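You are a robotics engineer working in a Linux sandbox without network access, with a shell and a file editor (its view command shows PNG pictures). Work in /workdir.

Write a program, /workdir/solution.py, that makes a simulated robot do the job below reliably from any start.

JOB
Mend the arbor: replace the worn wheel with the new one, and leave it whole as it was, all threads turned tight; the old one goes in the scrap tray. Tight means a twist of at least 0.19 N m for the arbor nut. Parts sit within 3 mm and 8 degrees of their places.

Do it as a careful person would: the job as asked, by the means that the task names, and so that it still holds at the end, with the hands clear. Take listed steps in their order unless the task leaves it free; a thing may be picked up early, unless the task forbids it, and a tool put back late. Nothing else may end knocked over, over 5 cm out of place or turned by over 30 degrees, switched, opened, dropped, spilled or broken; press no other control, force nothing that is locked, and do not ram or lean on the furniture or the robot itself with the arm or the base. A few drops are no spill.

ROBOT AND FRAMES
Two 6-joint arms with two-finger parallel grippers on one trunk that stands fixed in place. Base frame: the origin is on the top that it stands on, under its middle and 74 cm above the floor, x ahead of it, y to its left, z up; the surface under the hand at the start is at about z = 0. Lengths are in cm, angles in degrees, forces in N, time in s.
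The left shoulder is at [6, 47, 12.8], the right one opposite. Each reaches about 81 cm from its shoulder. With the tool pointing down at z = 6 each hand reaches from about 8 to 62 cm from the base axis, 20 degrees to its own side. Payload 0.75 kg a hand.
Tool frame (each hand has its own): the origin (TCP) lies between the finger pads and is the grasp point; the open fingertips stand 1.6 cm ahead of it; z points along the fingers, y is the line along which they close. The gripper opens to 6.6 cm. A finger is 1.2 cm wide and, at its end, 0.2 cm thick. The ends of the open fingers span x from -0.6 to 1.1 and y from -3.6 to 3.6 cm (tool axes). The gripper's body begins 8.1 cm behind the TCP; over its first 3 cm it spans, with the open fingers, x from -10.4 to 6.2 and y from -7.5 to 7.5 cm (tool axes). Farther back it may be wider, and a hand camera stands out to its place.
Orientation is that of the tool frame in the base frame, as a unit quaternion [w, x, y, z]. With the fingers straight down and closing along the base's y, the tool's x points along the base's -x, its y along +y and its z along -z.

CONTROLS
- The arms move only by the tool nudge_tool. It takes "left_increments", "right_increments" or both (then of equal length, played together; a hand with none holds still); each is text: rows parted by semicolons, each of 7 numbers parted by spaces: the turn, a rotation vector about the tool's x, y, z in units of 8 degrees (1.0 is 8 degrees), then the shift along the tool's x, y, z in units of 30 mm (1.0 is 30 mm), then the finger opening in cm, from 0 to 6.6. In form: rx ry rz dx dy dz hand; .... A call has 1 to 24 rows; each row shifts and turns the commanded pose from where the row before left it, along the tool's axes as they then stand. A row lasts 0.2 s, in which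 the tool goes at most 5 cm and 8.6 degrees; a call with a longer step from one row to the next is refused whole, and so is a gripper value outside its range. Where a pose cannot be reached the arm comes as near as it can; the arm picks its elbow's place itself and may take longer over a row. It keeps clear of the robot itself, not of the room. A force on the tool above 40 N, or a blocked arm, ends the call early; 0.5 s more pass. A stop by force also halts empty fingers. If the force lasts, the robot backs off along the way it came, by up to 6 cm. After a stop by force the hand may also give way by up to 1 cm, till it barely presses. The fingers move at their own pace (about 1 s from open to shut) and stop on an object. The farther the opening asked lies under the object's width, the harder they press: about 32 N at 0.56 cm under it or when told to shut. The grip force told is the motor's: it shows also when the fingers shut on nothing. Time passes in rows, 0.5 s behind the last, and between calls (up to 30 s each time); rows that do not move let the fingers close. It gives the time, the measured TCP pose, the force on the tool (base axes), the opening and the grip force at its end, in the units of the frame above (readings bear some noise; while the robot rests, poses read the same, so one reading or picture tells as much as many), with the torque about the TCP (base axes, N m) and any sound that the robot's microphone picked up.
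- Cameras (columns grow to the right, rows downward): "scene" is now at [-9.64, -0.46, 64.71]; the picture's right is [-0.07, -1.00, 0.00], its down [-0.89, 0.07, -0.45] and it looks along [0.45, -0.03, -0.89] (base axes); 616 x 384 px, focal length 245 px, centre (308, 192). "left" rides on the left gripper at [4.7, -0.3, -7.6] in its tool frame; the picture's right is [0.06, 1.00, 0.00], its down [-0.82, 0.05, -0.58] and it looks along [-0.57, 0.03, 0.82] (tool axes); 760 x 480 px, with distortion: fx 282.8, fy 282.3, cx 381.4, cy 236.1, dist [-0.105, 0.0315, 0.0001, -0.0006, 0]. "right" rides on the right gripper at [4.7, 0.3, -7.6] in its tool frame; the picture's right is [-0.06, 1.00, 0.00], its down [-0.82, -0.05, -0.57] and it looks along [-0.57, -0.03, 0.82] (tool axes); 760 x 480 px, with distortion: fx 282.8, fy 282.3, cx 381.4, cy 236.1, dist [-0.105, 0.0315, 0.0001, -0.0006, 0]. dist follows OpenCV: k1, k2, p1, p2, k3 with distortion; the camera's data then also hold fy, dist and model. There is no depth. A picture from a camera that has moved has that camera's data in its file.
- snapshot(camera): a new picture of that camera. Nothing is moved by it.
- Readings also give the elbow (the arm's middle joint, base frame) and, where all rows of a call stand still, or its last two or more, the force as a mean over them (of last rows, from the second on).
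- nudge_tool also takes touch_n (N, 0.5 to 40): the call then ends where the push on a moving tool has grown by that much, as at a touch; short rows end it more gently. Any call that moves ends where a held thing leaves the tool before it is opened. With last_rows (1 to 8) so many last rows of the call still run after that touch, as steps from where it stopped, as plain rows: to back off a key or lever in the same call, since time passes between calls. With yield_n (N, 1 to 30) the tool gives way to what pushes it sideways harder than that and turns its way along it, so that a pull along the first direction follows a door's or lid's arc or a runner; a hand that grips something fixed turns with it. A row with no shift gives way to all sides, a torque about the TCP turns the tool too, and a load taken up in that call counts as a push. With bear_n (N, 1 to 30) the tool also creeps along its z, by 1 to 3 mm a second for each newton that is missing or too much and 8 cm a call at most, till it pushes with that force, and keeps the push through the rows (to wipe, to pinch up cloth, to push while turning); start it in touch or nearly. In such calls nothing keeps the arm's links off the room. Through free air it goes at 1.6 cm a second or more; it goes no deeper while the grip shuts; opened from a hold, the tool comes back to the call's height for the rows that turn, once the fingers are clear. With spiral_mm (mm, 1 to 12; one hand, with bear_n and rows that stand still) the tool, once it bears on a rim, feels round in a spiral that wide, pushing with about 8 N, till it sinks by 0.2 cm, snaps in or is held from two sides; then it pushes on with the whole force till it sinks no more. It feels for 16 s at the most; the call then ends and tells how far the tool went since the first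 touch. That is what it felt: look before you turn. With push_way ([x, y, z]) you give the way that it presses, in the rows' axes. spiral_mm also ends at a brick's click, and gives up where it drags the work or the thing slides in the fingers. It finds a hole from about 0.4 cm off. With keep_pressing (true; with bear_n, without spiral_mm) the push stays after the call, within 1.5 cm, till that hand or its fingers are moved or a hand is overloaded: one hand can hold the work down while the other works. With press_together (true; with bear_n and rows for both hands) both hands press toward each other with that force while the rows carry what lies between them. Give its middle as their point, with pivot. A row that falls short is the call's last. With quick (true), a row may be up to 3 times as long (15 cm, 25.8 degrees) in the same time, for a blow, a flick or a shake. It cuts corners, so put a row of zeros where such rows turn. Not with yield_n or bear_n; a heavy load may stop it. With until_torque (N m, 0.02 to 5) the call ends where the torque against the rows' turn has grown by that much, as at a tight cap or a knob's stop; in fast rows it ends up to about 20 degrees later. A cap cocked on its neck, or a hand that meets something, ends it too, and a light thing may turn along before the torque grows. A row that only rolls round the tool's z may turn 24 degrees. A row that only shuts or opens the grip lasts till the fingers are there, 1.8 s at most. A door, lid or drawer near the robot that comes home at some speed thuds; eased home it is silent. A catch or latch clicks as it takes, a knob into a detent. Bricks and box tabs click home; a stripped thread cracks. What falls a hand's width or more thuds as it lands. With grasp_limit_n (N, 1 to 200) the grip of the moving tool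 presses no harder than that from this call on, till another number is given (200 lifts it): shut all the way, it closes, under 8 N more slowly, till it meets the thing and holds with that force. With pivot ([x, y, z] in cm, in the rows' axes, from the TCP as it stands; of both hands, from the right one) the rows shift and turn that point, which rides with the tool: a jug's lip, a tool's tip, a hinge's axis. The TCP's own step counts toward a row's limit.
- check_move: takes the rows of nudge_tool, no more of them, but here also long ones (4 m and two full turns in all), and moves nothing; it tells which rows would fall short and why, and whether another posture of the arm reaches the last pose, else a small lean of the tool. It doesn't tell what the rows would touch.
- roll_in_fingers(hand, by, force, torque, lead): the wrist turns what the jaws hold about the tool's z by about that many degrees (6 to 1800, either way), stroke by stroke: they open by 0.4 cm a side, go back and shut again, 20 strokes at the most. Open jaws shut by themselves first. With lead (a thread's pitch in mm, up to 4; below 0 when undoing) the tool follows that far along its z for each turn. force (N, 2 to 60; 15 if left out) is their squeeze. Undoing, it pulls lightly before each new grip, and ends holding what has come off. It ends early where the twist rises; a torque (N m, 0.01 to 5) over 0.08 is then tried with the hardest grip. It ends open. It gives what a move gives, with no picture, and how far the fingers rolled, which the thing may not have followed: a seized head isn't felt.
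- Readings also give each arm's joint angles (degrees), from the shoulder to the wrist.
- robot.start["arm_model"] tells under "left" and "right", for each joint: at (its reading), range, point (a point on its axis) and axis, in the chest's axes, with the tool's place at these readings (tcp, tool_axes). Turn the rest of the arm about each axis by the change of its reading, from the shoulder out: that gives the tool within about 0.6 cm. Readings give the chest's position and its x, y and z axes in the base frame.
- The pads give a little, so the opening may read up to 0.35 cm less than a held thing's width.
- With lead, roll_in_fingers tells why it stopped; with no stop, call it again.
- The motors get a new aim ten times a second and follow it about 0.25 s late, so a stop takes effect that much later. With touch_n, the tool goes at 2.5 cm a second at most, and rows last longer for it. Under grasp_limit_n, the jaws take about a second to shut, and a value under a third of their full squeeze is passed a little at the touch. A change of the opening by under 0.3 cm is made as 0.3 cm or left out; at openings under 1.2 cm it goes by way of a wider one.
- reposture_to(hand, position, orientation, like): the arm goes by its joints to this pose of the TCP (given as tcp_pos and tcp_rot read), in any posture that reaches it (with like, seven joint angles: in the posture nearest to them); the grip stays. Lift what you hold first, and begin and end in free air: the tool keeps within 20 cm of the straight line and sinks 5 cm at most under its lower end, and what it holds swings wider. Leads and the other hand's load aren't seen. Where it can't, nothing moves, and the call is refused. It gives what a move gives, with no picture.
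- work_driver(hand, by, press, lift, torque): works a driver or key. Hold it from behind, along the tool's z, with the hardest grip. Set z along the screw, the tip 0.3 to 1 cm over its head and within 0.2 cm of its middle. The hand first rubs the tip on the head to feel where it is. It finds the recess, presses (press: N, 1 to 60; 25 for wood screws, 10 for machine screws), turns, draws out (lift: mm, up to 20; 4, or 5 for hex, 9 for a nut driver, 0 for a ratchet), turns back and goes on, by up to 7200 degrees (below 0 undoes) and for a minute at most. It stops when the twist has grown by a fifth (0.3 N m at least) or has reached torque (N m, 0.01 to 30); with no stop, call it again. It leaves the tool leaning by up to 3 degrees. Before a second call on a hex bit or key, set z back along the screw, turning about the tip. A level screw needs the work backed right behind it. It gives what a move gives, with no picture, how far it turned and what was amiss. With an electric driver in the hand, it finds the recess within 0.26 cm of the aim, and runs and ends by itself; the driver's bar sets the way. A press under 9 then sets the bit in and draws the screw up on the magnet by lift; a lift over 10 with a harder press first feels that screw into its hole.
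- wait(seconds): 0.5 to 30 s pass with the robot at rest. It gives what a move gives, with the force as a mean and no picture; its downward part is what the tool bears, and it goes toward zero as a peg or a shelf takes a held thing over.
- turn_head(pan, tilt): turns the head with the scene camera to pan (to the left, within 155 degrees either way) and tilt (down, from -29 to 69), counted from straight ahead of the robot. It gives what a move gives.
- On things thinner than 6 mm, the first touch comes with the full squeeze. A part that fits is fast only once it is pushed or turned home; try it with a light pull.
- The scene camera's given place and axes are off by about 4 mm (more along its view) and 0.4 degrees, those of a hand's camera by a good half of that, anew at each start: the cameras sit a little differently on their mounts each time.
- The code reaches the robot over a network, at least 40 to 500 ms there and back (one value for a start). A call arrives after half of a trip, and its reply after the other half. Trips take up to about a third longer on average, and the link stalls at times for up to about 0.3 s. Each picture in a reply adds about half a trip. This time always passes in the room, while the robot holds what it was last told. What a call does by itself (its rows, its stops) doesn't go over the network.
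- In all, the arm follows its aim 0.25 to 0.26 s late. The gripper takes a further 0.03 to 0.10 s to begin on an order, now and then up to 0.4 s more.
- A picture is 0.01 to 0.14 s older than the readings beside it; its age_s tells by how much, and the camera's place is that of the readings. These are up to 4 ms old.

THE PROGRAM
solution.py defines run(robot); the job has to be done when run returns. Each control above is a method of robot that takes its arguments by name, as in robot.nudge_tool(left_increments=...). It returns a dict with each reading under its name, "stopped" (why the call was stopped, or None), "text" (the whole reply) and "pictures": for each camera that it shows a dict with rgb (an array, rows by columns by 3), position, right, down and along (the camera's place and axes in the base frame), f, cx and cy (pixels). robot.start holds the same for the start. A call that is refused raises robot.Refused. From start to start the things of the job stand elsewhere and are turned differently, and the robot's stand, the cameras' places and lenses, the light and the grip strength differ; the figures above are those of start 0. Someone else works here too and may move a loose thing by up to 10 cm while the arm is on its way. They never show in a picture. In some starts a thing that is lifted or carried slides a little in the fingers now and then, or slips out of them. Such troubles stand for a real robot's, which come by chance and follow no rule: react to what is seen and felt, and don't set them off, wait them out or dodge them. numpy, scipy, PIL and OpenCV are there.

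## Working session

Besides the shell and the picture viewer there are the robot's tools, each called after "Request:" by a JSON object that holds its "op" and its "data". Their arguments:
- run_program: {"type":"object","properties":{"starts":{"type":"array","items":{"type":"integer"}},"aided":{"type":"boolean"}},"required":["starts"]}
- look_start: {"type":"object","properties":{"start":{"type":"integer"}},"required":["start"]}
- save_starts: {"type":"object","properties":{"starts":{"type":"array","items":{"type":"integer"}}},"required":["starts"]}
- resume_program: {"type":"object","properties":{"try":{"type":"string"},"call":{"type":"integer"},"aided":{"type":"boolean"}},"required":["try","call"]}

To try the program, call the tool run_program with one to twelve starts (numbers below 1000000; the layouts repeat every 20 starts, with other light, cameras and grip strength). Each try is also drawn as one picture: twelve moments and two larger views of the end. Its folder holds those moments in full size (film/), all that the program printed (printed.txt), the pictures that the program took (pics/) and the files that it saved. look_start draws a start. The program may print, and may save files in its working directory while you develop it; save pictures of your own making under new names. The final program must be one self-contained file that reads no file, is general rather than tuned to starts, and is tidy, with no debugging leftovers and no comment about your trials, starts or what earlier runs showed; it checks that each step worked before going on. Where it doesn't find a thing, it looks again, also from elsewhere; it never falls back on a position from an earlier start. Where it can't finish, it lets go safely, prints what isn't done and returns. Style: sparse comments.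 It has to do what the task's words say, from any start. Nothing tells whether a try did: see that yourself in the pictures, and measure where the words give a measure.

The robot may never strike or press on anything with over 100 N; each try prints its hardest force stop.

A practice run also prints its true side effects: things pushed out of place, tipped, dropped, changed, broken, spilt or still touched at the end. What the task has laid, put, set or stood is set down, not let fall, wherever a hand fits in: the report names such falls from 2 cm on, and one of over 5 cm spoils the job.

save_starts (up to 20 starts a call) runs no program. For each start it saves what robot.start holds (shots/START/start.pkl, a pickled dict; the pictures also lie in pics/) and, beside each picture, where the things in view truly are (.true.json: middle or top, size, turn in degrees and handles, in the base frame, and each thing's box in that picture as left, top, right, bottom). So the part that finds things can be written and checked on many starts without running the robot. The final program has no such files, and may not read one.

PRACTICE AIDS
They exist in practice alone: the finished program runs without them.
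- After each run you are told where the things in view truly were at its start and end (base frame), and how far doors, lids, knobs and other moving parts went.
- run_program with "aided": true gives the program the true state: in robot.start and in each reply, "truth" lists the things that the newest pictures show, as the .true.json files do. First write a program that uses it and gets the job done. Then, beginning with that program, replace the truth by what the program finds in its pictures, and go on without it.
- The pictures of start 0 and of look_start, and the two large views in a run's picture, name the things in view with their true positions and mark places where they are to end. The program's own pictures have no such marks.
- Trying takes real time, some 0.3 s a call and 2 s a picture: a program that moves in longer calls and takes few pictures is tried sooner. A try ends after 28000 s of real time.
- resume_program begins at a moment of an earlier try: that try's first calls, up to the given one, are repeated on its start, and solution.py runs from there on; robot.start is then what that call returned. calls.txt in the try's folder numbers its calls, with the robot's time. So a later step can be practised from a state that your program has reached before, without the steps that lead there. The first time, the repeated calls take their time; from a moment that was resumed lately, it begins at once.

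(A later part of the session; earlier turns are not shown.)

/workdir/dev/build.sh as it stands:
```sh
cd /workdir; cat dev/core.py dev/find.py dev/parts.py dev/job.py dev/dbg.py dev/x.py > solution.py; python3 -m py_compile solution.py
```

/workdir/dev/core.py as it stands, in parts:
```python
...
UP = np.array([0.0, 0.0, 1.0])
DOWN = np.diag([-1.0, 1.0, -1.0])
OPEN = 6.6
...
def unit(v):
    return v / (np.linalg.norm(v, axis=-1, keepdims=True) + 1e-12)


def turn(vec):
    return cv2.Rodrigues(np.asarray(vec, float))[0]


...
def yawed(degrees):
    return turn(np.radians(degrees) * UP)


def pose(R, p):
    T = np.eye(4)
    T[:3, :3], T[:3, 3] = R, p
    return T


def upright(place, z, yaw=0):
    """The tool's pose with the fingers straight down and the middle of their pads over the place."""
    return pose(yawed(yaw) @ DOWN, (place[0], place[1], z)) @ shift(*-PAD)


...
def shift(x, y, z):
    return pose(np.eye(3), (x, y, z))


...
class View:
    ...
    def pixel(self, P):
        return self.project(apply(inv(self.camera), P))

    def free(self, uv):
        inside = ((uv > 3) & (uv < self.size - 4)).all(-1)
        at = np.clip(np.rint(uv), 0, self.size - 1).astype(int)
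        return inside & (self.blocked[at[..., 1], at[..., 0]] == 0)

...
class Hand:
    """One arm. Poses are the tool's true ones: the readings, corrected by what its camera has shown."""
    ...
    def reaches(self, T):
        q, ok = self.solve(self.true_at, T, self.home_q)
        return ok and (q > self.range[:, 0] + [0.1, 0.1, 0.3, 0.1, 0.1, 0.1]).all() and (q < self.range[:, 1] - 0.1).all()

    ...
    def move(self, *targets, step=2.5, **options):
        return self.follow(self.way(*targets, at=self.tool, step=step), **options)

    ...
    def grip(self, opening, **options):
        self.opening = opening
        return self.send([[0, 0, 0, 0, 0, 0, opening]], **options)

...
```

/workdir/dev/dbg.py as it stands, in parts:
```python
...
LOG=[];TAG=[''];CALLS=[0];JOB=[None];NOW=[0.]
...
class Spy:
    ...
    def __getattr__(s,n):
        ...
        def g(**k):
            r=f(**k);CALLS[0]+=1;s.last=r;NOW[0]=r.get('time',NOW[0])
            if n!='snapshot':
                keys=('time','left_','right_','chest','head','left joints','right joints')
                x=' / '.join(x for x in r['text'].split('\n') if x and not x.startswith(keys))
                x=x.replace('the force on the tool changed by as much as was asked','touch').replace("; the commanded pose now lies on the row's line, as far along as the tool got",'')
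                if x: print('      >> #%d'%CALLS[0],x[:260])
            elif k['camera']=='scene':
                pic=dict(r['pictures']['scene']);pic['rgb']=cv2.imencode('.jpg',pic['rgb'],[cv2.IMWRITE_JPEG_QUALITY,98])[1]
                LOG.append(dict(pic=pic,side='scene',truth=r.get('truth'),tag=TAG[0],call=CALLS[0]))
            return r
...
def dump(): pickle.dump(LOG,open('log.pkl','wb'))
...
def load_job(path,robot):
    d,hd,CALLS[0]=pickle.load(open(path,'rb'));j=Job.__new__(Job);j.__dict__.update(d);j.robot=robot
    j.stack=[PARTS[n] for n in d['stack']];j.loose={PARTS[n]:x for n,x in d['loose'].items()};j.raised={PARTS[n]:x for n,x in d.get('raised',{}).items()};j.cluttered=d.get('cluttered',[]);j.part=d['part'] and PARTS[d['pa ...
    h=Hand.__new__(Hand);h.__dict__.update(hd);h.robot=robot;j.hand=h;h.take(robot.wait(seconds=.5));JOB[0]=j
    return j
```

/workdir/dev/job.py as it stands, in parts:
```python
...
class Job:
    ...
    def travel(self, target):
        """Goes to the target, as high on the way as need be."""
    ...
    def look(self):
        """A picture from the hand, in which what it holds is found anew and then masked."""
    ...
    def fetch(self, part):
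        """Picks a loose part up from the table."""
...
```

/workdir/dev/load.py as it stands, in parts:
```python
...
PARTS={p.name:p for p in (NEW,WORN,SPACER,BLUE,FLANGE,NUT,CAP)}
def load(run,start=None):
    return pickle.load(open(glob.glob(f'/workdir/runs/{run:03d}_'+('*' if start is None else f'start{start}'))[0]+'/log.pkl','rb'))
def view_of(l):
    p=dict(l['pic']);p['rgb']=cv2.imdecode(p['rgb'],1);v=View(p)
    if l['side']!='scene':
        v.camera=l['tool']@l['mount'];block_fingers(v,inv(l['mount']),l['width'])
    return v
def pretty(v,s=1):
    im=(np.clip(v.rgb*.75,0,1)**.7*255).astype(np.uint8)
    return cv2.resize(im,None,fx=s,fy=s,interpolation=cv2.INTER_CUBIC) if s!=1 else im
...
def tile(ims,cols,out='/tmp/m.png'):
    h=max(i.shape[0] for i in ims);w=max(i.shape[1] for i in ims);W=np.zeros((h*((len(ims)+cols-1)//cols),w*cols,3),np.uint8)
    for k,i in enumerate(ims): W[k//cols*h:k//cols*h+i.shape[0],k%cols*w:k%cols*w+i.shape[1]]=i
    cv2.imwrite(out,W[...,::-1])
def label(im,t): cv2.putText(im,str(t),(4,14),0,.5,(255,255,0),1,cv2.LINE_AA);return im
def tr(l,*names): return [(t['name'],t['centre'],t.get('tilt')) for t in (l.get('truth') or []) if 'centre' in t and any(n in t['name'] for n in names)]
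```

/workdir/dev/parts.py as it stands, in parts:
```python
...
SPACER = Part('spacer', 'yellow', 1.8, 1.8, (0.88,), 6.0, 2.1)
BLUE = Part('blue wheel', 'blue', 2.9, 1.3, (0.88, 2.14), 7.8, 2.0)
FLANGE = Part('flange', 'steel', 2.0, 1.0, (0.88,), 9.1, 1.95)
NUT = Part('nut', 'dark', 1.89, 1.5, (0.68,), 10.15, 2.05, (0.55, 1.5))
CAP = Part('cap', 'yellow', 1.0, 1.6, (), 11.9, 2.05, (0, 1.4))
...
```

```bash
cd /workdir; echo == 3; sed -n '/STEP 6/,$p' runs/018_start3/debug.txt | grep -v -e sighted -e 'close_on nut' | cut -c1-165 | tail -75
```

```text
== 3
    fetch new wheel #241 t356 [-16.81   3.53   5.38] z [-0.3  0. ] yaw 0 F [ 0.1 -0.1 -6.2] T [-0.19, -0.06, 0.0] w 5.59 g 32.3
      find_held L32 new wheel (array([0.25, 0.02, 2.03]), array([-1.44,  0.03]), 0)
    slide_on  #249 t366 [ 0.01  0.02 13.66] z [0.2 0. ] yaw 0 F [ 2.3 -3.   2.6] T [0.19, 0.14, -0.02] w 5.59 g 32.1
    slide_down  #250 t371 [-0.02 -0.07  6.47] z [-0.3 -0.2] yaw -0 F [-0.1  0.5  9.7] T [0.37, 0.04, -0.04] w 5.59 g 31.7
HEIGHT new wheel 4.462384218506852 4.4
    put_on new wheel #254 t374 [-0.03 -0.09  8.74] z [0.2 0. ] yaw 0 F [-0.3  0.2 -4.2] T [0.11, 0.08, 0.03] w 6.59 g 0.0
STATE 7 254
STEP 8 put the spacer on
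    best_yaw spacer -> -15 #254 t374 [-0.03 -0.09  8.74] z [0.2 0. ] yaw 0 F [-0.3  0.2 -4.2] T [0.11, 0.08, 0.03] w 6.59 g 0.0
      find_lying L34 spacer [-9.9  19.01 -0.06]
      find_lying L35 spacer [-9.94 18.95  0.09]
    close_on spacer #264 t388 [-9.89 18.98  2.08] z [-0.3 -0.1] yaw -15 F [0.  0.5 4.7] T [-0.12, -0.03, -0.07] w 3.44 g 32.3
    fetch spacer #265 t390 [-9.9  19.08  5.69] z [ 0.3 -0.3] yaw -15 F [-0.3 -0.3 -6.9] T [-0.23, -0.06, 0.04] w 3.44 g 32.7
      find_held L36 spacer (array([0.33, 0.01, 2.09]), array([-0.28, -0.11]), 0)
    slide_on  #273 t401 [-0.05  0.11 14.2 ] z [0.2 0.2] yaw 0 F [ 0.8 -1.4  1.7] T [0.25, 0.01, -0.01] w 3.44 g 32.4
      >> #274 stopped in row 17 (left hand): touch
    slide_down  #274 t405 [-0.06  0.03  8.06] z [-0.3  0.2] yaw 0 F [-1.9  3.3  1.3] T [-0.29, -0.1, -0.02] w 3.44 g 32.5
HEIGHT spacer 6.009980744713184 6.0
    put_on spacer #278 t408 [ 0.29 -0.06 10.52] z [-0.6  0.3] yaw 0 F [ 4.  -8.4 -0.1] T [0.2, 0.13, 0.03] w 5.14 g 0.1
STATE 8 278
STEP 9 put the blue wheel on
    best_yaw blue wheel -> -30 #278 t408 [ 0.29 -0.06 10.52] z [-0.6  0.3] yaw 0 F [ 4.  -8.4 -0.1] T [0.2, 0.13, 0.03] w 5.14 g 0.1
      find_lying L38 blue wheel [ 0.39 20.61  0.  ]
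      find_lying L39 blue wheel [ 0.4  20.56  0.05]
    close_on blue wheel #286 t420 [ 0.31 20.53  1.98] z [ 0.3 -0.1] yaw -30 F [-0.3  1.4  5.5] T [-0.15, 0.05, -0.04] w 5.7 g 32.4
    fetch blue wheel #287 t421 [ 0.44 20.54  5.49] z [-0.4  0. ] yaw -30 F [-0.3  0.3 -5.8] T [-0.09, -0.17, -0.07] w 5.7 g 32.5
      find_held L40 blue wheel (array([0.27, 0.01, 1.92]), array([-1.7, -0.1]), 0)
    slide_on  #295 t432 [ 0.03  0.05 13.98] z [ 0.3 -0.3] yaw 0 F [-0.3  2.5 -0.2] T [-0.06, 0.04, 0.02] w 5.7 g 32.4
      >> #296 stopped in row 12 (left hand): touch
    slide_down  #296 t435 [-0.13  0.03  9.82] z [ 0.1 -0. ] yaw 0 F [-0.1  1.3  1.4] T [-0.29, -0.16, -0.01] w 5.7 g 32.4
HEIGHT blue wheel 7.818513533490618 7.8
    put_on blue wheel #300 t438 [ 0.15 -0.14 12.01] z [-0.2 -0.1] yaw 0 F [ 3.4 -9.4  0.7] T [0.16, 0.07, 0.02] w 6.59 g 0.0
STATE 9 300
STEP 10 put the flange on
    best_yaw flange -> 15 #300 t438 [ 0.15 -0.14 12.01] z [-0.2 -0.1] yaw 0 F [ 3.4 -9.4  0.7] T [0.16, 0.07, 0.02] w 6.59 g 0.0
      find_lying L42 flange [-12.77  11.4   -0.12]
      find_lying L43 flange [-12.89  11.32   0.16]
    close_on flange #307 t448 [-12.79  11.44   1.9 ] z [0.3 0.1] yaw 15 F [ 0.  -0.7  8.5] T [0.44, 0.1, -0.02] w 3.81 g 32.5
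    fetch flange #308 t450 [-12.89  11.42   5.37] z [-0.4  0. ] yaw 15 F [-0.4 -0.1 -6. ] T [-0.2, -0.1, -0.05] w 3.81 g 32.2
      find_held L44 flange (array([0.32, 0.01, 1.99]), array([ 1.62, -0.01]), 0)
    slide_on  #315 t460 [-0.01  0.05 13.95] z [-0.3 -0.2] yaw 0 F [ 1.  -1.5  2.5] T [0.22, 0.05, -0.01] w 3.81 g 32.5
      >> #316 stopped in row 8 (left hand): touch
    slide_down  #316 t462 [ 0.1  -0.07 11.09] z [ 0.2 -0.2] yaw 0 F [-1.7  3.4 -4.2] T [-0.23, -0.15, 0.0] w 3.81 g 32.0
HEIGHT flange 9.209355142789029 9.1
    put_on flange #320 t466 [-0.08  0.   13.46] z [-0.3  0.3] yaw 0 F [ 3.7 -9.4  1.5] T [0.19, 0.03, -0.04] w 5.51 g 0.1
STATE 10 320
STEP 11 put the nut on
    best_yaw nut -> 0 #320 t466 [-0.08  0.   13.46] z [-0.3  0.3] yaw 0 F [ 3.7 -9.4  1.5] T [0.19, 0.03, -0.04] w 5.51 g 0.1
      find_lying L46 nut [-5.29 13.03  0.05]
      find_lying L47 nut [-5.3  13.02  0.08]
    fetch nut #332 t481 [-5.44 13.03  5.55] z [-0.5 -0.1] yaw 0 F [ 0.3  0.3 -6.9] T [-0.18, -0.13, -0.02] w 3.55 g 31.5
      find_held L48 nut (array([0.43, 0.02, 1.97]), array([-0.76,  0.02]), 0)
    slide_on  #340 t491 [ 0.13 -0.1  14.1 ] z [ 0.1 -0.6] yaw 0 F [-1.1  0.9  3.3] T [0.28, 0.08, 0.02] w 3.55 g 32.2
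      >> #341 stopped in row 3 (left hand): touch
    slide_down  #341 t493 [ 0.11 -0.06 13.26] z [ 0.3 -0.2] yaw -0 F [-1.4  0.7  1.5] T [-0.07, 0.02, -0.01] w 3.55 g 32.2
      >> #420 stopped in row 4 (left hand): the torque grew by the amount asked; the commanded pose is now the measured one
    turn_home  -> True #425 t633 [ 0.15  0.03 12.34] z [ 0.  -0.5] yaw 28 F [ 0.1 -1.7 -0.6] T [0.4, 0.24, 0.45] w 3.66 g 31.6
    do_up_nut  #425 t633 [ 0.15  0.03 12.34] z [ 0.  -0.5] yaw 28 F [ 0.1 -1.7 -0.6] T [0.4, 0.24, 0.45] w 3.66 g 31.6
HEIGHT nut 10.246148515388388 10.15
    put_on nut #429 t636 [-0.21 -0.04 14.91] z [-0.3 -0.5] yaw -0 F [-3.5  6.8 -2.3] T [-0.08, -0.01, 0.0] w 5.25 g 0.3
STATE 11 429
STEP 12 put the cap on
    best_yaw cap -> 0 #429 t636 [-0.21 -0.04 14.91] z [-0.3 -0.5] yaw -0 F [-3.5  6.8 -2.3] T [-0.08, -0.01, 0.0] w 5.25 g 0.3
      find_lying L50 cap [ 0.67 12.95  0.  ]
      find_lying L51 cap [ 0.67 12.9   0.01]
    close_on cap #437 t646 [ 0.63 13.    2.01] z [-0.1  0.2] yaw 0 F [-1.3  0.9  2.9] T [-0.04, -0.02, -0.01] w 1.92 g 25.0
    fetch cap #438 t648 [ 0.43 12.95  5.33] z [-0.3 -0.2] yaw -0 F [-0.1 -0.2 -5.2] T [-0.17, -0.2, 0.02] w 1.92 g 25.4
      find_held L52 cap (array([0.28, 0.01, 1.99]), array([-0.19, -0.  ]), 0)
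    slide_on  #446 t658 [ 0.06 -0.08 14.49] z [ 0.1 -0.5] yaw 0 F [ 1.4 -2.5  4. ] T [0.21, 0.11, -0.01] w 1.92 g 25.1
    slide_down  #446 t658 [ 0.06 -0.08 14.49] z [ 0.1 -0.5] yaw 0 F [ 1.4 -2.5  4. ] T [0.21, 0.11, -0.01] w 1.92 g 25.1
      >> #447 heard: snap / stopped in row 19 (left hand): touch
    press_cap  #447 t662 [ 0.08 -0.02 13.47] z [ 0.7 -1.3] yaw 0 F [ 0.2 -0.8  3.1] T [0.09, 0.15, 0.05] w 1.89 g 33.0
HEIGHT cap 12.014523468111978 11.9
    put_on cap #451 t666 [-0.13  0.12 15.93] z [ 0.  -0.3] yaw 0 F [-3.2  7.7 -2.5] T [-0.21, -0.09, 0.01] w 3.48 g 0.0
STATE 12 451
```

```bash
cd /workdir; echo == 4; grep -B6 -A12 -e 'force' runs/018_start4/debug.txt | cut -c1-200 | head -40; echo == 7;  sed -n '/STEP 8/,$p' runs/018_start7/debug.txt | cut -c1-165 | head -20;  echo == 13;  sed -n '/STEP 5/,$p' runs/018_start13/debug.txt | cut -c1-165 | head -20; grep -c '!!' runs/018_*/debug.txt
```

```text
== 4
    close_on nut #105 t138 [-0.06 -0.08 12.82] z [-0.6  0.1] yaw -125 F [ 1.6 -6.1 -0.5] T [0.06, 0.03, 0.01] w 3.72 g 32.5
    close_on nut #112 t148 [-0.01  0.03 12.98] z [-0.4  0.1] yaw -125 F [ 1.4 -4.5  0.3] T [-0.11, -0.28, -0.02] w 3.7 g 32.3
    close_on nut #116 t156 [ 0.02  0.01 13.5 ] z [-0.3 -0.2] yaw -125 F [ 1.9 -3.1 -0.5] T [-0.02, -0.09, 0.02] w 3.63 g 32.0
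    close_on nut #124 t168 [-0.08 -0.17 12.95] z [-0.3 -0.2] yaw -125 F [ 1.8 -3.9  0.2] T [0.02, 0.06, 0.0] w 3.55 g 32.5
    close_on nut #132 t179 [ 0.09  0.14 13.18] z [-0.1  0.2] yaw -125 F [ 0.8 -1.2 -0.1] T [-0.15, 0.06, -0.03] w 3.59 g 32.4
    close_on nut #140 t191 [-0.04 -0.02 13.14] z [-0.2  0.2] yaw -125 F [-1.  -0.9 -0.2] T [0.01, 0.13, 0.05] w 3.61 g 32.1
      >> #142 stops so far: 1, the hardest at 42 N / stopped in row 6 (left hand): the force on the tool passed its limit at 42 N (the readings are from after the stop); the commanded pose is now the 
      >> #143 stops so far: 1, the hardest at 42 N
      >> #144 stops so far: 1, the hardest at 42 N
      >> #145 stops so far: 1, the hardest at 42 N
      >> #146 stops so far: 1, the hardest at 42 N
      >> #147 stops so far: 1, the hardest at 42 N
    close_on nut #147 t202 [-0.05 -0.12 13.24] z [-0.1 -0.4] yaw -125 F [ 3.2 -6.4  1.5] T [0.0, -0.13, 0.01] w 3.55 g 31.9
      >> #148 stops so far: 1, the hardest at 42 N
      >> #149 stops so far: 1, the hardest at 42 N
      >> #150 stops so far: 1, the hardest at 42 N
      >> #151 stops so far: 1, the hardest at 42 N
      >> #152 stops so far: 1, the hardest at 42 N
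      >> #153 stops so far: 1, the hardest at 42 N
== 7
STEP 8 put the spacer on
    best_yaw spacer -> 0 #240 t350 [ 0.17 -0.15  8.65] z [ 0.5 -0.1] yaw 0 F [ 3.6 -9.  -1.4] T [0.13, 0.1, 0.01] w 6.6 g 0.0
      find_lying L29 spacer [-14.2   17.47  -0.13]
      find_lying L30 spacer [-14.29  17.45   0.08]
    close_on spacer #247 t361 [-14.34  17.44   2.15] z [0.1 0.1] yaw -0 F [-0.1 -0.2  3.9] T [0.06, 0.05, 0.0] w 3.52 g 32.6
      >> #248 stopped in row 4 (left hand): the held thing left the tool; the commanded pose is now the measured one
  !! fetch spacer the spacer left the fingers
     #248 t363 [-14.2   17.47   5.79] z [-0.1 -0.4] yaw 0 F [0.9 1.9 1.2] T [0.06, -0.03, 0.02] w 2.77 g 0.0
the spacer left the fingers; trying again
      sighted L31 [-0.04 -0.03  0.01] [0.05 0.2  0.08]
      find_lying L32 spacer [-14.46  16.86  -0.24]
    search spacer #254 t373 [-13.91  17.48  17.06] z [ 0.2 -0.2] yaw -0 F [ 2.2 -4.7  1.1] T [-0.19, 0.04, 0.02] w 6.57 g 0.1
    recover spacer #254 t373 [-13.91  17.48  17.06] z [ 0.2 -0.2] yaw -0 F [ 2.2 -4.7  1.1] T [-0.19, 0.04, 0.02] w 6.57 g 0.1
    best_yaw spacer -> -75 #254 t373 [-13.91  17.48  17.06] z [ 0.2 -0.2] yaw -0 F [ 2.2 -4.7  1.1] T [-0.19, 0.04, 0.02] w 6.57 g 0.1
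      find_lying L33 spacer None
      find_lying L33 spacer None
      find_lying L34 spacer [-14.45  16.86  -0.28]
    search spacer #258 t380 [-14.45  17.1   16.88] z [-0.  0.] yaw 0 F [-0.8 -3.7  0.3] T [0.07, -0.01, 0.02] w 5.07 g 0.2
    best_yaw spacer -> -75 #258 t380 [-14.45  17.1   16.88] z [-0.  0.] yaw 0 F [-0.8 -3.7  0.3] T [0.07, -0.01, 0.02] w 5.07 g 0.2
      find_lying L35 spacer None
== 13
STEP 5 take the spacer off
      sighted L18 [0.05 0.01 0.02] [-0.03  0.33 -0.05]
      sighted L19 [-0.06 -0.05  0.02] [ 0.16 -0.28  0.06]
    reach_down spacer #178 t314 [-0.11  0.06  8.11] z [-0.3  0.1] yaw -0 F [-2.3  4.9 -0.2] T [-0.13, -0.12, -0.01] w 5.11 g 0.0
    close_on spacer #179 t316 [-0.21 -0.03  8.11] z [-0.2  0.1] yaw -0 F [-1.6  3.1  0.6] T [-0.16, -0.17, -0.01] w 3.53 g 32.0
    draw_off  #180 t321 [ 0.19  0.18 16.11] z [-0.2  0.2] yaw -0 F [ 0.3 -1.2 -6.2] T [-0.18, -0.01, 0.02] w 3.53 g 32.6
      >> #181 heard: thud / stopped in row 5 (left hand): the held thing left the tool; the commanded pose is now the measured one
  !! park  the spacer left the fingers
     #181 t324 [ 0.44  5.6  16.91] z [ 0.3 -0.4] yaw -0 F [ 0.8 -0.1 -0.8] T [0.07, 0.06, -0.01] w 2.77 g 0.1
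the spacer left the fingers; trying again
      sighted L20 [0.03 0.1  0.01] [-0.31  0.32  0.04]
      find_lying L21 spacer None
      find_lying L21 spacer None
      find_lying L22 spacer None
      find_lying L22 spacer [ 0.61 18.83  1.66]
    search spacer #189 t336 [ 0.85  5.79 16.89] z [ 0.1 -0.1] yaw 60 F [ 4.2 -7.6  1.8] T [0.14, 0.14, 0.01] w 6.59 g 0.0
    recover spacer #189 t336 [ 0.85  5.79 16.89] z [ 0.1 -0.1] yaw 60 F [ 4.2 -7.6  1.8] T [0.14, 0.14, 0.01] w 6.59 g 0.0
    best_yaw spacer -> 0 #189 t336 [ 0.85  5.79 16.89] z [ 0.1 -0.1] yaw 60 F [ 4.2 -7.6  1.8] T [0.14, 0.14, 0.01] w 6.59 g 0.0
      find_lying L23 spacer None
      find_lying L23 spacer None
runs/018_start13/debug.txt:3
runs/018_start2/debug.txt:2
runs/018_start3/debug.txt:2
runs/018_start4/debug.txt:1
runs/018_start7/debug.txt:2
runs/018_start9/debug.txt:1
```

```bash
cd /workdir; grep -B7 -A6 '!!' runs/018_start3/debug.txt | cut -c1-170 | head -40; echo == 2; grep -B4 -A4 '!!' runs/018_start2/debug.txt | cut -c1-170 | head -24; cat > /tmp/a.py <<'EOF'
exec(open('/workdir/dev/load.py').read())
L=load(18,7);M=load(18,13)
ims=[label(pretty(view_of(l)),k) for k,l in (('7:32',L[32]),('7:33',L[33]),('13:21',M[21]),('13:22',M[22]))]
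tile(ims,2)
for k in range(20,len(M)): print(k,tr(M[k],'spacer'),end=' ')
EOF
python3 /tmp/a.py
```

```text
    close_on worn wheel #204 t295 [-0.06  0.04  6.36] z [-0.1  0.2] yaw -0 F [-0.7 -0.1  2.2] T [-0.23, -0.1, 0.02] w 5.7 g 32.8
    draw_off  #205 t300 [ 0.13  0.21 15.79] z [-0.1  0.4] yaw 0 F [ 0.1  0.3 -5.9] T [-0.22, -0.03, 0.0] w 5.7 g 32.5
      find_held L23 worn wheel (array([0.26, 0.02, 1.89]), array([-0.84, -0.07]), 0)
      find_box L23 red (array([ 23.19, -11.27,   0.  ]), array([0., 0.]), 0)
      >> #209 stopped in row 2 (left hand): touch
      >> #210 stopped in row 2 (left hand): touch
    lower_onto  -> 1.9710785581831174 #210 t308 [  0.72 -20.57   4.64] z [-0.3 -8.3] yaw -90 F [-1.6  4.4 -2.2] T [-0.2, -0.11, 0.03] w 5.7 g 32.7
  !! scrap  the worn wheel does not reach the floor of the tray
     #210 t308 [  0.72 -20.57   4.64] z [-0.3 -8.3] yaw -90 F [-1.6  4.4 -2.2] T [-0.2, -0.11, 0.03] w 5.7 g 32.7
the worn wheel does not reach the floor of the tray; trying again
    recover worn wheel #211 t310 [  0.79 -20.39   6.41] z [-0.2 -7.8] yaw -90 F [-4.5 13.1 -2.9] T [-0.24, 0.01, -0.04] w 5.7 g 32.9
      find_held L24 worn wheel (array([0.25, 0.02, 1.89]), array([-0.69, -0.01]), 0)
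      find_box L24 red (array([ 23.12, -11.21,   0.  ]), array([0., 0.]), 0)
      >> #216 stopped in row 9 (left hand): touch
--
STATE 6 219
STEP 7 put the new wheel on
    best_yaw new wheel -> 0 #219 t323 [  0.54 -20.58   7.76] z [-0.2 -8.1] yaw -90 F [-4.6 14.8 -2.5] T [-0.16, -0.14, -0.02] w 6.59 g 0.0
      find_lying L26 new wheel [-16.97   3.06   0.03]
      find_lying L27 new wheel [-17.     3.07   0.06]
    close_on new wheel #226 t335 [-16.99   3.15   1.96] z [ 0.3 -0.1] yaw -0 F [ 0.  -2.1  5.3] T [0.15, 0.08, 0.01] w 5.66 g 32.0
      >> #227 stopped in row 4 (left hand): the held thing left the tool; the commanded pose is now the measured one
  !! fetch new wheel the new wheel left the fingers
     #227 t337 [-16.85   3.36   5.52] z [-0.1  0.3] yaw -0 F [ 0.4 -2.   0.1] T [0.08, 0.07, 0.03] w 5.03 g 0.0
the new wheel left the fingers; trying again
      sighted L28 [ 0.03 -0.   -0.04] [-0.03  0.23 -0.09]
      find_lying L29 new wheel [-16.82   3.42  -0.13]
    search new wheel #233 t345 [-16.49   3.01  17.04] z [ 0.2 -0.4] yaw 0 F [ 1.1 -9.1  1.9] T [0.11, 0.03, 0.0] w 6.59 g 0.1
    recover new wheel #233 t345 [-16.49   3.01  17.04] z [ 0.2 -0.4] yaw 0 F [ 1.1 -9.1  1.9] T [0.11, 0.03, 0.0] w 6.59 g 0.1
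== 2
    close_on nut #119 t154 [ 0.05  0.11 13.02] z [-0.   0.5] yaw -125 F [  4.7 -10.4   0.8] T [0.13, 0.12, 0.01] w 3.7 g 32.5
    close_on nut #126 t164 [-0.14 -0.2  13.25] z [-0.2 -0.4] yaw -125 F [ 2.3 -6.2  1.7] T [0.21, -0.06, -0.03] w 3.71 g 32.4
    close_on nut #134 t176 [ 0.01  0.04 13.17] z [0.1 0.3] yaw -125 F [-0.1 -1.1 -0.6] T [-0.17, -0.13, 0.0] w 3.7 g 32.9
      >> #135 stopped in row 10 (left hand): the held thing left the tool; the commanded pose is now the measured one
  !! undo_nut  the nut left the fingers
     #135 t178 [-2.03 -1.37 13.22] z [-0.6 -1.1] yaw 43 F [-0.8  0.1 -1. ] T [-0.1, -0.03, -0.01] w 2.94 g 0.0
the nut left the fingers; trying again
      sighted L11 [-0.02  0.03  0.05] [-0.12  0.05 -0.05]
    recover nut #139 t183 [ 0.2   0.   16.59] z [ 0.  -0.1] yaw -0 F [ 3.9 -8.4  1.3] T [0.06, 0.05, -0.01] w 6.6 g 0.0
--
      sighted L25 [ 0.03 -0.02 -0.  ] [-0.05 -0.11  0.03]
    reach_down worn wheel #237 t306 [-0.06  0.02  6.34] z [-0.1 -0.1] yaw -0 F [ 1.1 -2.  -3.8] T [0.23, 0.04, -0.06] w 6.6 g 0.1
    close_on worn wheel #238 t308 [ 0.03 -0.09  6.53] z [-0.1 -0.2] yaw -0 F [-1.2  1.1 -0.3] T [-0.19, -0.17, 0.03] w 5.71 g 33.1
    draw_off  #239 t312 [-0.04  0.17 15.98] z [0.1 0.1] yaw 0 F [ 0.7 -1.2 -5.8] T [-0.22, -0.09, -0.01] w 5.71 g 32.6
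  !! scrap  a place is out of reach
     #239 t312 [-0.04  0.17 15.98] z [0.1 0.1] yaw 0 F [ 0.7 -1.2 -5.8] T [-0.22, -0.09, -0.01] w 5.71 g 32.6
TROUBLE a place is out of reach
20 [('wheel spacer', [33.2, 12.8, 1.8], 90)] 21 [('wheel spacer', [33.2, 12.8, 1.8], 90)] 22 [('wheel spacer', [33.2, 12.8, 1.8], 90)] 23 [('wheel spacer', [33.2, 12.8, 1.8], 90)] 24 [] 25 [] 26 [('wheel spacer', [33.2, 12.8, 1.8], 90)] 27 [] 28 [('wheel spacer', [33.2, 12.8, 1.8], 90)] 29 [] 30 [('wheel spacer', [33.2, 12.8, 1.8], 90)] 31 [('wheel spacer', [33.2, 12.8, 1.8], 90)] 32 [('wheel spacer', [33.2, 12.8, 1.8], 90)] 33 [] 
```

View /tmp/m.png

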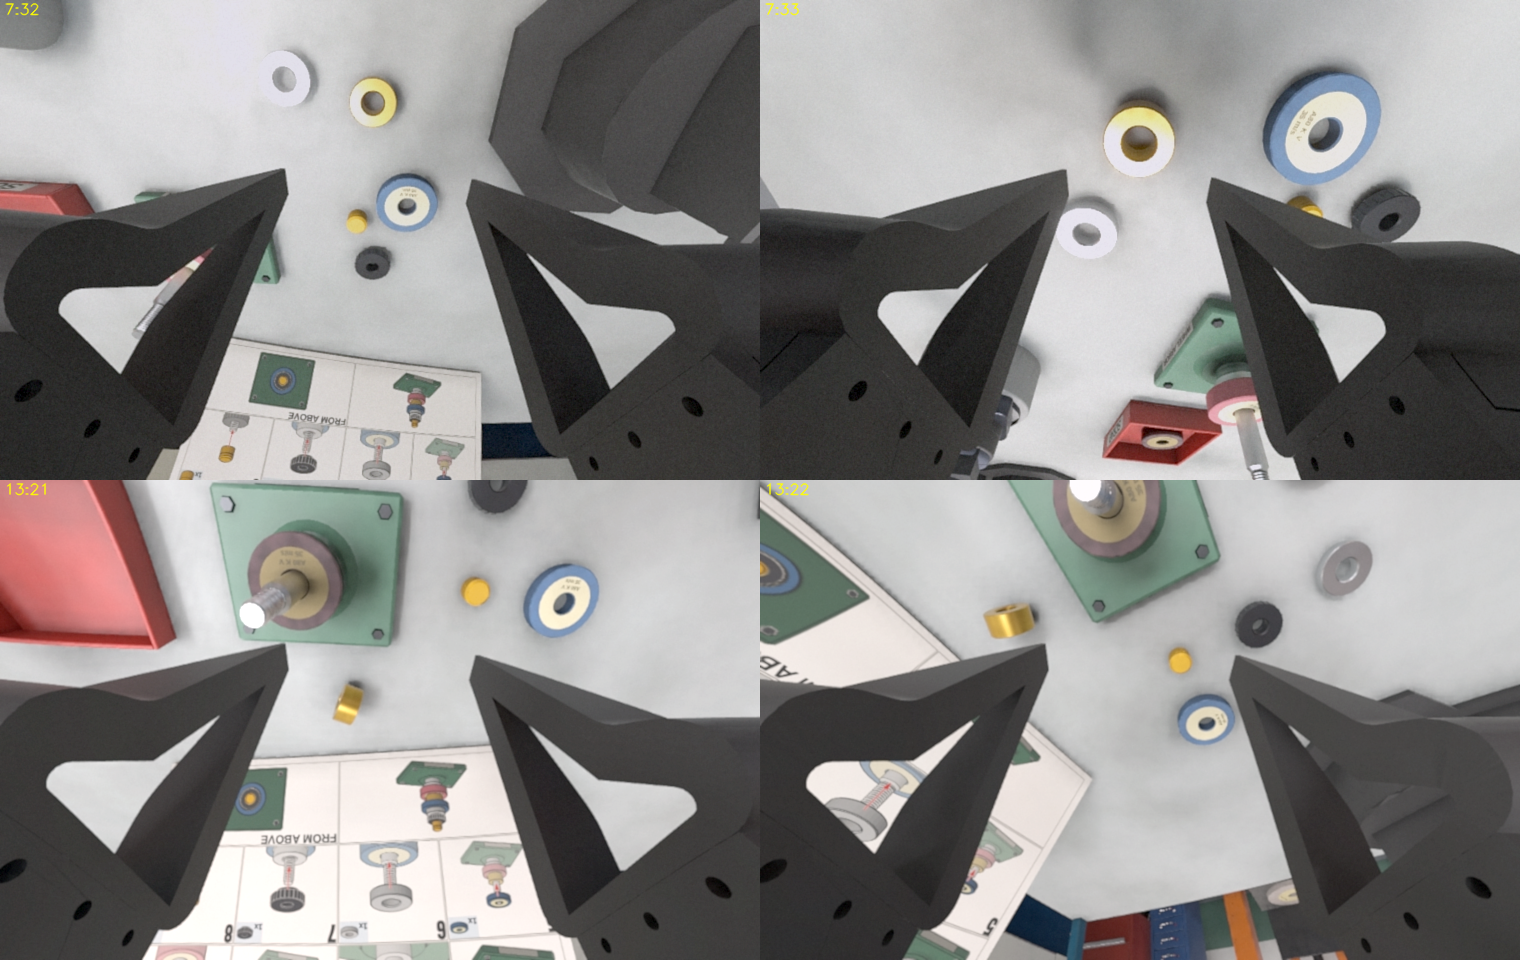

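```bash
cd /workdir; cat >> dev/load.py <<'EOF'
def job_of(run,start,k):
    d,hd,_=pickle.load(open(f'/workdir/runs/{run:03d}_start{start}/state_{k}.pkl','rb'));j=Job.__new__(Job);j.__dict__.update(d)
    j.stack=[PARTS[n] for n in d['stack']];j.loose={PARTS[n]:x for n,x in d['loose'].items()};j.part=d['part'] and PARTS[d['part']]
    h=Hand.__new__(Hand);h.__dict__.update(hd);j.hand=h;return j
EOF
cat > /tmp/a.py <<'EOF'
exec(open('/workdir/dev/load.py').read())
for s in (2,9,3):
    j=job_of(18,s,5);h=j.hand;S=h.points[0]
    d=unit(np.array([21,-60,0.]))
    print(s,S,np.degrees(h.range).round().tolist())
    for lean in (0,10,20,30):
        o=[]
        for z in (2,6,11,16,22,28):
            r=[r for r in np.arange(40,75,.5) if h.reaches(pose(turn(np.radians(lean)*np.cross(UP,-d))@yawed(-70)@DOWN,S*[1,1,0]+r*d+z*UP))]
            o.append(max(r,default=0))
        print(lean,o)
EOF
python3 /tmp/a.py
```

```text
2 [ 6.02 47.01  8.01] [[-175.0, 175.0], [-104.0, 70.0], [2.0, 178.0], [-175.0, 175.0], [-105.0, 126.0], [-175.0, 175.0]]
0 [np.float64(59.0), np.float64(58.5), np.float64(57.5), np.float64(55.5), np.float64(52.5), np.float64(49.0)]
10 [np.float64(62.5), np.float64(62.0), np.float64(61.0), np.float64(59.0), np.float64(56.5), np.float64(52.5)]
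20 [np.float64(66.0), np.float64(66.0), np.float64(64.5), np.float64(63.0), np.float64(60.0), np.float64(56.5)]
30 [np.float64(69.5), np.float64(69.0), np.float64(68.0), np.float64(66.5), np.float64(64.0), np.float64(61.0)]
9 [ 6.02 46.98  8.  ] [[-175.0, 175.0], [-104.0, 70.0], [2.0, 178.0], [-175.0, 175.0], [-105.0, 126.0], [-175.0, 175.0]]
0 [np.float64(59.5), np.float64(59.0), np.float64(57.5), np.float64(56.0), np.float64(53.0), np.float64(49.0)]
10 [np.float64(63.0), np.float64(62.5), np.float64(61.0), np.float64(59.5), np.float64(56.5), np.float64(53.0)]
20 [np.float64(66.0), np.float64(66.0), np.float64(64.5), np.float64(63.0), np.float64(60.5), np.float64(57.0)]
30 [np.float64(69.5), np.float64(69.5), np.float64(68.5), np.float64(67.0), np.float64(64.5), np.float64(61.0)]
3 [ 6.04 47.01  7.98] [[-175.0, 175.0], [-104.0, 70.0], [2.0, 178.0], [-175.0, 175.0], [-105.0, 126.0], [-175.0, 175.0]]
0 [np.float64(59.0), np.float64(58.0), np.float64(57.0), np.float64(55.0), np.float64(52.0), np.float64(48.0)]
10 [np.float64(62.5), np.float64(61.5), np.float64(60.5), np.float64(58.5), np.float64(56.0), np.float64(52.0)]
20 [np.float64(65.5), np.float64(65.5), np.float64(64.0), np.float64(62.5), np.float64(59.5), np.float64(56.0)]
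30 [np.float64(69.0), np.float64(68.5), np.float64(67.5), np.float64(66.0), np.float64(63.5), np.float64(60.0)]
```

```bash
cd /workdir; cat > /tmp/a.py <<'EOF'
exec(open('/workdir/dev/load.py').read())
M=load(18,13)
for t in M[21]['truth']:
    if any(n in t['name'] for n in ('spacer','nut','cap','leaflet')): print(t)
L=load(18,3)
ims=[]
for k,l in enumerate(L):
    if l['side']=='scene' or not l.get('part'): continue
    v=view_of(l);ims.append(label(pretty(v,2)[130:600,500:1030],'%d %s'%(k,l['part'])))
tile(ims[:6],3)
EOF
python3 /tmp/a.py
```

```text
{'name': 'wheel spacer', 'centre': [33.2, 12.8, 1.8], 'size': [3.6, 3.6, 1.8], 'yaw': 159.0, 'tilt': 90, 'foot_top_z': [-0.1, 3.7]}
{'name': 'arbor nut', 'centre': [15.3, 22.7, 0.8], 'size': [3.8, 3.6, 1.5], 'yaw': -159.0, 'tilt': 0, 'foot_top_z': [0.0, 1.5]}
{'name': 'thread cap', 'centre': [22.5, 22.8, 0.8], 'size': [2.0, 2.0, 1.6], 'yaw': -90.0, 'tilt': 0, 'foot_top_z': [0.0, 1.6]}
{'name': 'leaflet', 'centre': [50.5, 13.1, 13.3], 'size': [42.0, 19.3, 26.5], 'yaw': -82.0, 'tilt': 0, 'foot_top_z': [0.0, 26.5]}
```

View /tmp/m.png

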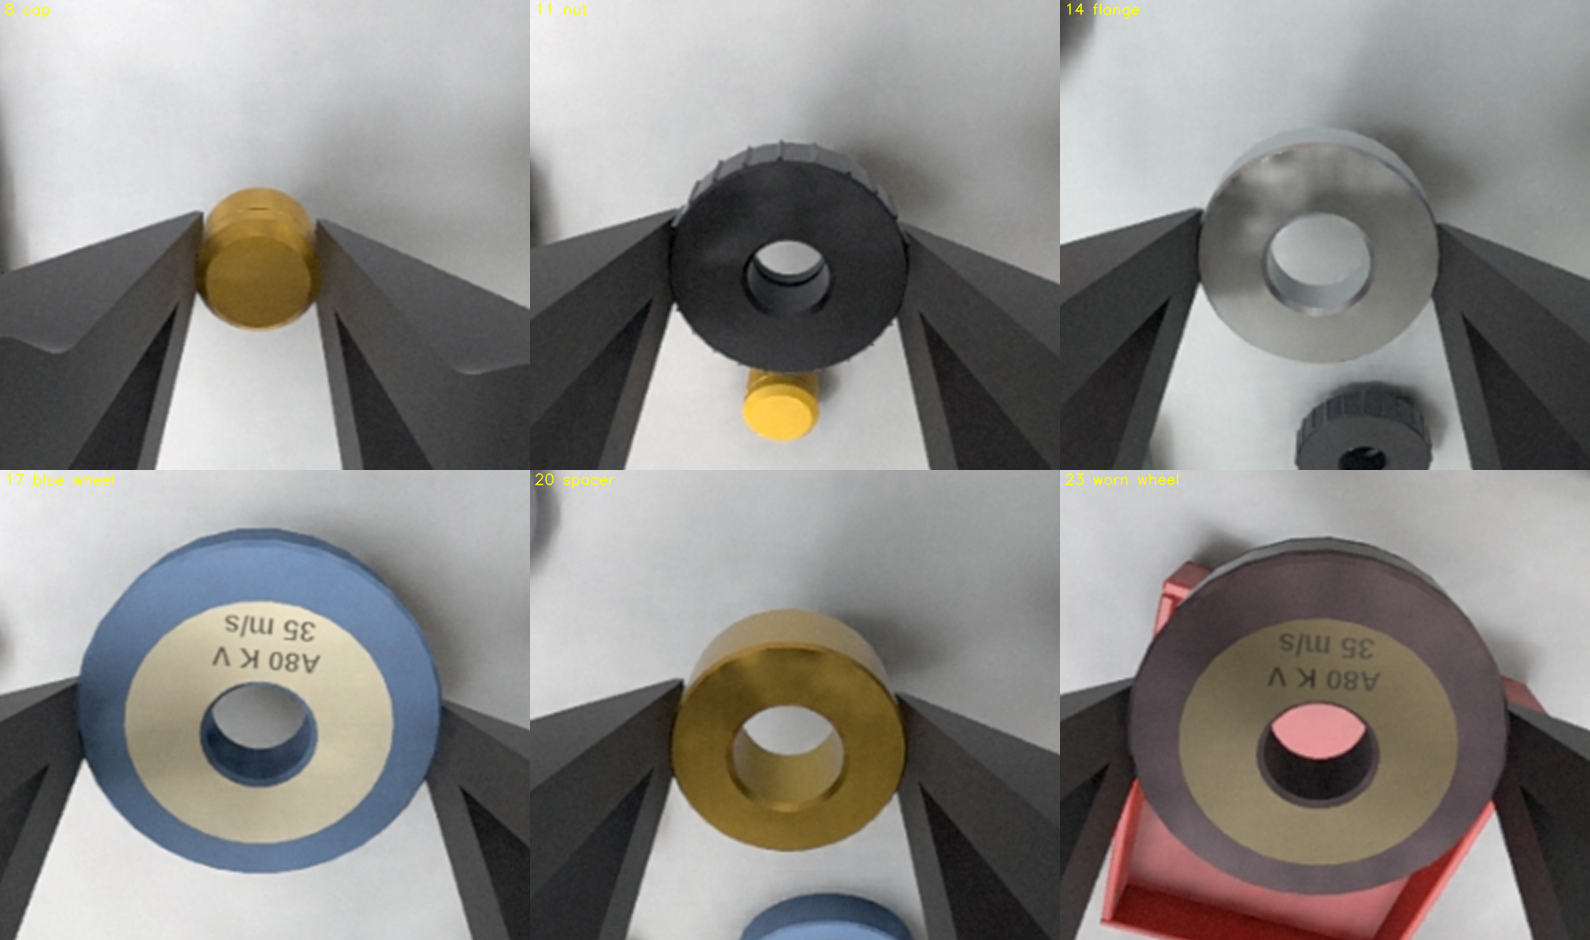

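```bash
cd /workdir
cp -r dev dev_v1
python3 - <<'EOF'
def sub(path,a,b):
    s=open(path).read();assert s.count(a)==1,(path,a,s.count(a));open(path,'w').write(s.replace(a,b))
sub('dev/dbg.py',"'left joints','right joints')","'left joints','right joints','stops so far')")
EOF
cat > dev/x.py <<'EOF'
def run(robot):
    out=sys.stdout;sys.stdout=open('debug.txt','w',buffering=1)
    robot=Spy(robot);j=load_job('/workdir/runs/018_start3/state_7.pkl',robot);h=j.hand
    rng=np.random.default_rng(int.from_bytes(os.urandom(4),'little'));res=[]
    try:
        for part in (CAP,NUT,SPACER,FLANGE,BLUE):
            place=j.loose[part]
            try: j.fetch(part)
            except Trouble as e: print(e);j.part=None;j.loose.pop(part,0);h.grip(OPEN);h.move(shift(0,0,5)@h.tool);continue
            r=rng.uniform(1,6.5);a=rng.uniform(-.5,3.6);at=j.axis+r*np.array([np.cos(a),np.sin(a),0])
            j.travel(upright(at,16.5));j.part=None;h.grip(OPEN);robot.wait(seconds=2)
            TAG[0]='drop '+part.name
            for x,y,yaw in ((0,6,0),(2,-3,40)):
                h.move(upright(j.axis+(x,y,0),18,yaw));h.look()
            t=[t for t in h.truth or [] if part.name.split()[0] in t['name'] and t['centre'][2]!=3.9] or [t for t in LOG[-2]['truth'] if part.name.split()[0] in t['name'] and t['centre'][2]!=3.9]
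            res.append((part.name,round(r,1),[(np.round(np.array(x['centre'])-(22,10,0),1).tolist(),x['tilt']) for x in t]))
            if t:
                c=np.array(t[0]['centre'])*[1,1,0]
                for yaw in (0,-70):
                    T=upright(c,17,yaw)
                    if c[0]<36 and np.linalg.norm(c)>12 and h.reaches(T): h.move(T);h.look()
    except Trouble as e: print('TROUBLE',e);res.append(str(e))
    finally: dump();sys.stdout.close();sys.stdout=out
    print(*res,sep='\n')
EOF
sh dev/build.sh
```

```text
(no output)
```

Request:
{"op": "resume_program", "data": {"try": "018_start3", "call": 254, "aided": true}}

```text
start 3: the program ran to its end; ended at 518 s after 101 calls; force stops 0; side effects: ws spacer was dropped, not set down; ws outer was dropped, not set down; ws nut was dropped, not set down; picture: runs/019_start3/film.png
truly, at the start (base frame, cm): new wheel middle [5.2, 13.1, 0.8], turned -67.0 degrees; blue wheel middle [22.0, 10.0, 8.5], turned -90.0 degrees; arbor flange middle [22.0, 10.0, 9.6], turned -90.0 degrees; arbor nut middle [22.0, 10.0, 10.9], turned -90.0 degrees; thread cap middle [22.0, 10.0, 12.7], turned -90.0 degrees; worn wheel middle [22.0, 10.0, 5.2], turned -90.0 degrees; scrap tray top [22.0, -10.0, 0.4], turned -90.0 degrees; scrap tray middle [22.0, -10.0, 1.4], turned -90.0 degrees; leaflet middle [51.3, 11.6, 13.3], turned -79.0 degrees
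truly, at the end (base frame, cm): new wheel middle [22.0, 10.0, 5.2], turned -71.0 degrees; wheel spacer middle [28.4, 61.4, 1.8], turned 103.0 degrees; blue wheel middle [34.6, 17.6, 0.7], turned -142.0 degrees; arbor flange middle [18.1, 21.1, 0.5], turned -141.0 degrees; arbor nut middle [14.1, 21.1, 0.8], turned 155.0 degrees; thread cap middle [31.4, -1.2, 0.8], turned -102.0 degrees; worn wheel middle [22.5, -10.8, 1.2], turned 180.0 degrees; scrap tray top [22.0, -10.0, 0.4], turned -90.0 degrees; leaflet middle [52.1, 11.6, 13.3], turned -80.0 degrees; scrap tray middle [22.0, -10.0, 1.4], turned -90.0 degrees
('cap', 5.5, [([9.4, -11.2, 0.8], 180)])
('nut', 1.7, [([-7.8, 11.1, 0.8], 180)])
('spacer', 4.8, [])
('flange', 3.4, [([-3.9, 11.1, 0.5], 0)])
('blue wheel', 2.3, [([12.6, 7.6, 0.7], 0)])
```

Request:
{"op": "resume_program", "data": {"try": "018_start3", "call": 254, "aided": true}}

```text
start 3: the program ran to its end; ended at 448 s after 53 calls; force stops 0; side effects: none; picture: runs/020_start3/film.png
truly, at the start (base frame, cm): new wheel middle [5.2, 13.1, 0.8], turned -67.0 degrees; blue wheel middle [22.0, 10.0, 8.5], turned -90.0 degrees; arbor flange middle [22.0, 10.0, 9.6], turned -90.0 degrees; arbor nut middle [22.0, 10.0, 10.9], turned -90.0 degrees; thread cap middle [22.0, 10.0, 12.7], turned -90.0 degrees; worn wheel middle [22.0, 10.0, 5.2], turned -90.0 degrees; scrap tray top [22.0, -10.0, 0.4], turned -90.0 degrees; scrap tray middle [22.0, -10.0, 1.4], turned -90.0 degrees; leaflet middle [51.3, 11.6, 13.3], turned -79.0 degrees
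truly, at the end (base frame, cm): arbor flange middle [22.0, 10.0, 3.9], turned -90.0 degrees; new wheel middle [22.0, 10.0, 5.2], turned -69.0 degrees; wheel spacer middle [16.3, 24.5, 0.9], turned -85.0 degrees; blue wheel middle [22.4, 30.3, 0.7], turned -91.0 degrees; arbor flange middle [9.3, 21.3, 0.5], turned -90.0 degrees; arbor nut middle [11.9, 17.4, 0.8], turned -9.0 degrees; thread cap middle [18.5, 14.9, 2.6], turned 133.0 degrees; worn wheel middle [22.5, -10.8, 1.2], turned 180.0 degrees; scrap tray top [22.0, -10.0, 0.4], turned -90.0 degrees; scrap tray middle [22.0, -10.0, 1.4], turned -90.0 degrees; leaflet middle [51.3, 11.6, 13.3], turned -79.0 degrees
('cap', 1.3, [([-3.5, 4.9, 2.6], 90)])
('nut', 2.5, [([-10.1, 7.4, 0.8], 180)])
the spacer left the fingers
```

Request:
{"op": "resume_program", "data": {"try": "018_start3", "call": 254, "aided": true}}

```text
start 3: the program ran to its end; ended at 519 s after 98 calls; force stops 0; side effects: ws spacer was dropped, not set down; ws outer was dropped, not set down; ws nut was dropped, not set down; picture: runs/021_start3/film.png
truly, at the start (base frame, cm): new wheel middle [5.2, 13.1, 0.8], turned -67.0 degrees; blue wheel middle [22.0, 10.0, 8.5], turned -90.0 degrees; arbor flange middle [22.0, 10.0, 9.6], turned -90.0 degrees; arbor nut middle [22.0, 10.0, 10.9], turned -90.0 degrees; thread cap middle [22.0, 10.0, 12.7], turned -90.0 degrees; worn wheel middle [22.0, 10.0, 5.2], turned -90.0 degrees; scrap tray top [22.0, -10.0, 0.4], turned -90.0 degrees; scrap tray middle [22.0, -10.0, 1.4], turned -90.0 degrees; leaflet middle [51.3, 11.6, 13.3], turned -79.0 degrees
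truly, at the end (base frame, cm): new wheel middle [22.0, 10.0, 5.2], turned -72.0 degrees; wheel spacer middle [5.3, 8.1, 0.9], turned -19.0 degrees; blue wheel middle [15.0, 22.8, 0.7], turned -146.0 degrees; arbor flange middle [28.9, 15.3, 1.4], turned -7.0 degrees; arbor nut middle [30.2, 23.0, 0.8], turned 64.0 degrees; thread cap middle [19.8, 50.6, 1.0], turned 21.0 degrees; worn wheel middle [22.5, -10.8, 1.2], turned 180.0 degrees; scrap tray top [22.0, -10.0, 0.4], turned -90.0 degrees; scrap tray middle [22.0, -10.0, 1.4], turned -90.0 degrees; leaflet middle [51.3, 11.6, 13.3], turned -79.0 degrees
('cap', 3.6, [([-2.2, 40.6, 1.0], 90)])
('nut', 2.3, [([8.2, 13.0, 0.8], 0)])
('spacer', 2.4, [([-16.7, -1.9, 0.9], 0)])
('flange', 3.7, [([6.9, 5.3, 1.4], 150)])
('blue wheel', 1.1, [([-7.0, 12.8, 0.7], 0)])
```

```bash
cd /workdir; ls runs | tail -4; grep -h -B3 -A3 'left the tool' runs/019_start3/debug.txt runs/020_start3/debug.txt runs/021_start3/debug.txt | cut -c1-160; cat > /tmp/a.py <<'EOF'
exec(open('/workdir/dev/load.py').read())
ims=[]
for run in (19,20,21):
    L=load(run,3);best={}
    for k,l in enumerate(L):
        if not l['tag'].startswith('drop'): continue
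        n=l['tag'].split()[1]
        t=[t for t in l['truth'] if n in t['name'] and t['centre'][2]!=3.9]
        if not t: continue
        v=view_of(l);off=l['A'][:3,3]-(22,10,0);uv=v.pixel(np.array([t[0]['centre']])+off)[0]
        if v.free(uv[None])[0] and t[0]['tilt']>5 or (n=='blue' and v.free(uv[None])[0]):
            im=cv2.getRectSubPix(pretty(v),(100,100),tuple(map(float,uv)))
            ims.append(label(cv2.resize(im,None,fx=2.6,fy=2.6,interpolation=cv2.INTER_CUBIC),'%d:%d %s %d'%(run,k,n,t[0]['tilt'])))
print(len(ims));tile(ims[:24],6)
EOF
python3 /tmp/a.py
```

```text
018_start9
019_start3
020_start3
021_start3
      find_lying L13 spacer [-9.94 18.94  0.08]
    close_on spacer #305 t444 [-10.07  18.96   2.01] z [-0.1 -0. ] yaw -15 F [-0.3 -0.1  3.4] T [-0.05, -0.05, -0.03] w 3.44 g 32.7
    fetch spacer #306 t445 [-9.89 18.98  5.69] z [ 0.  -0.4] yaw -15 F [-0.2 -0.2 -7.1] T [-0.2, -0.07, -0.01] w 3.44 g 32.9
      >> #307 stopped in row 7 (left hand): the held thing left the tool; the commanded pose is now the measured one
TROUBLE the spacer left the fingers
27
```

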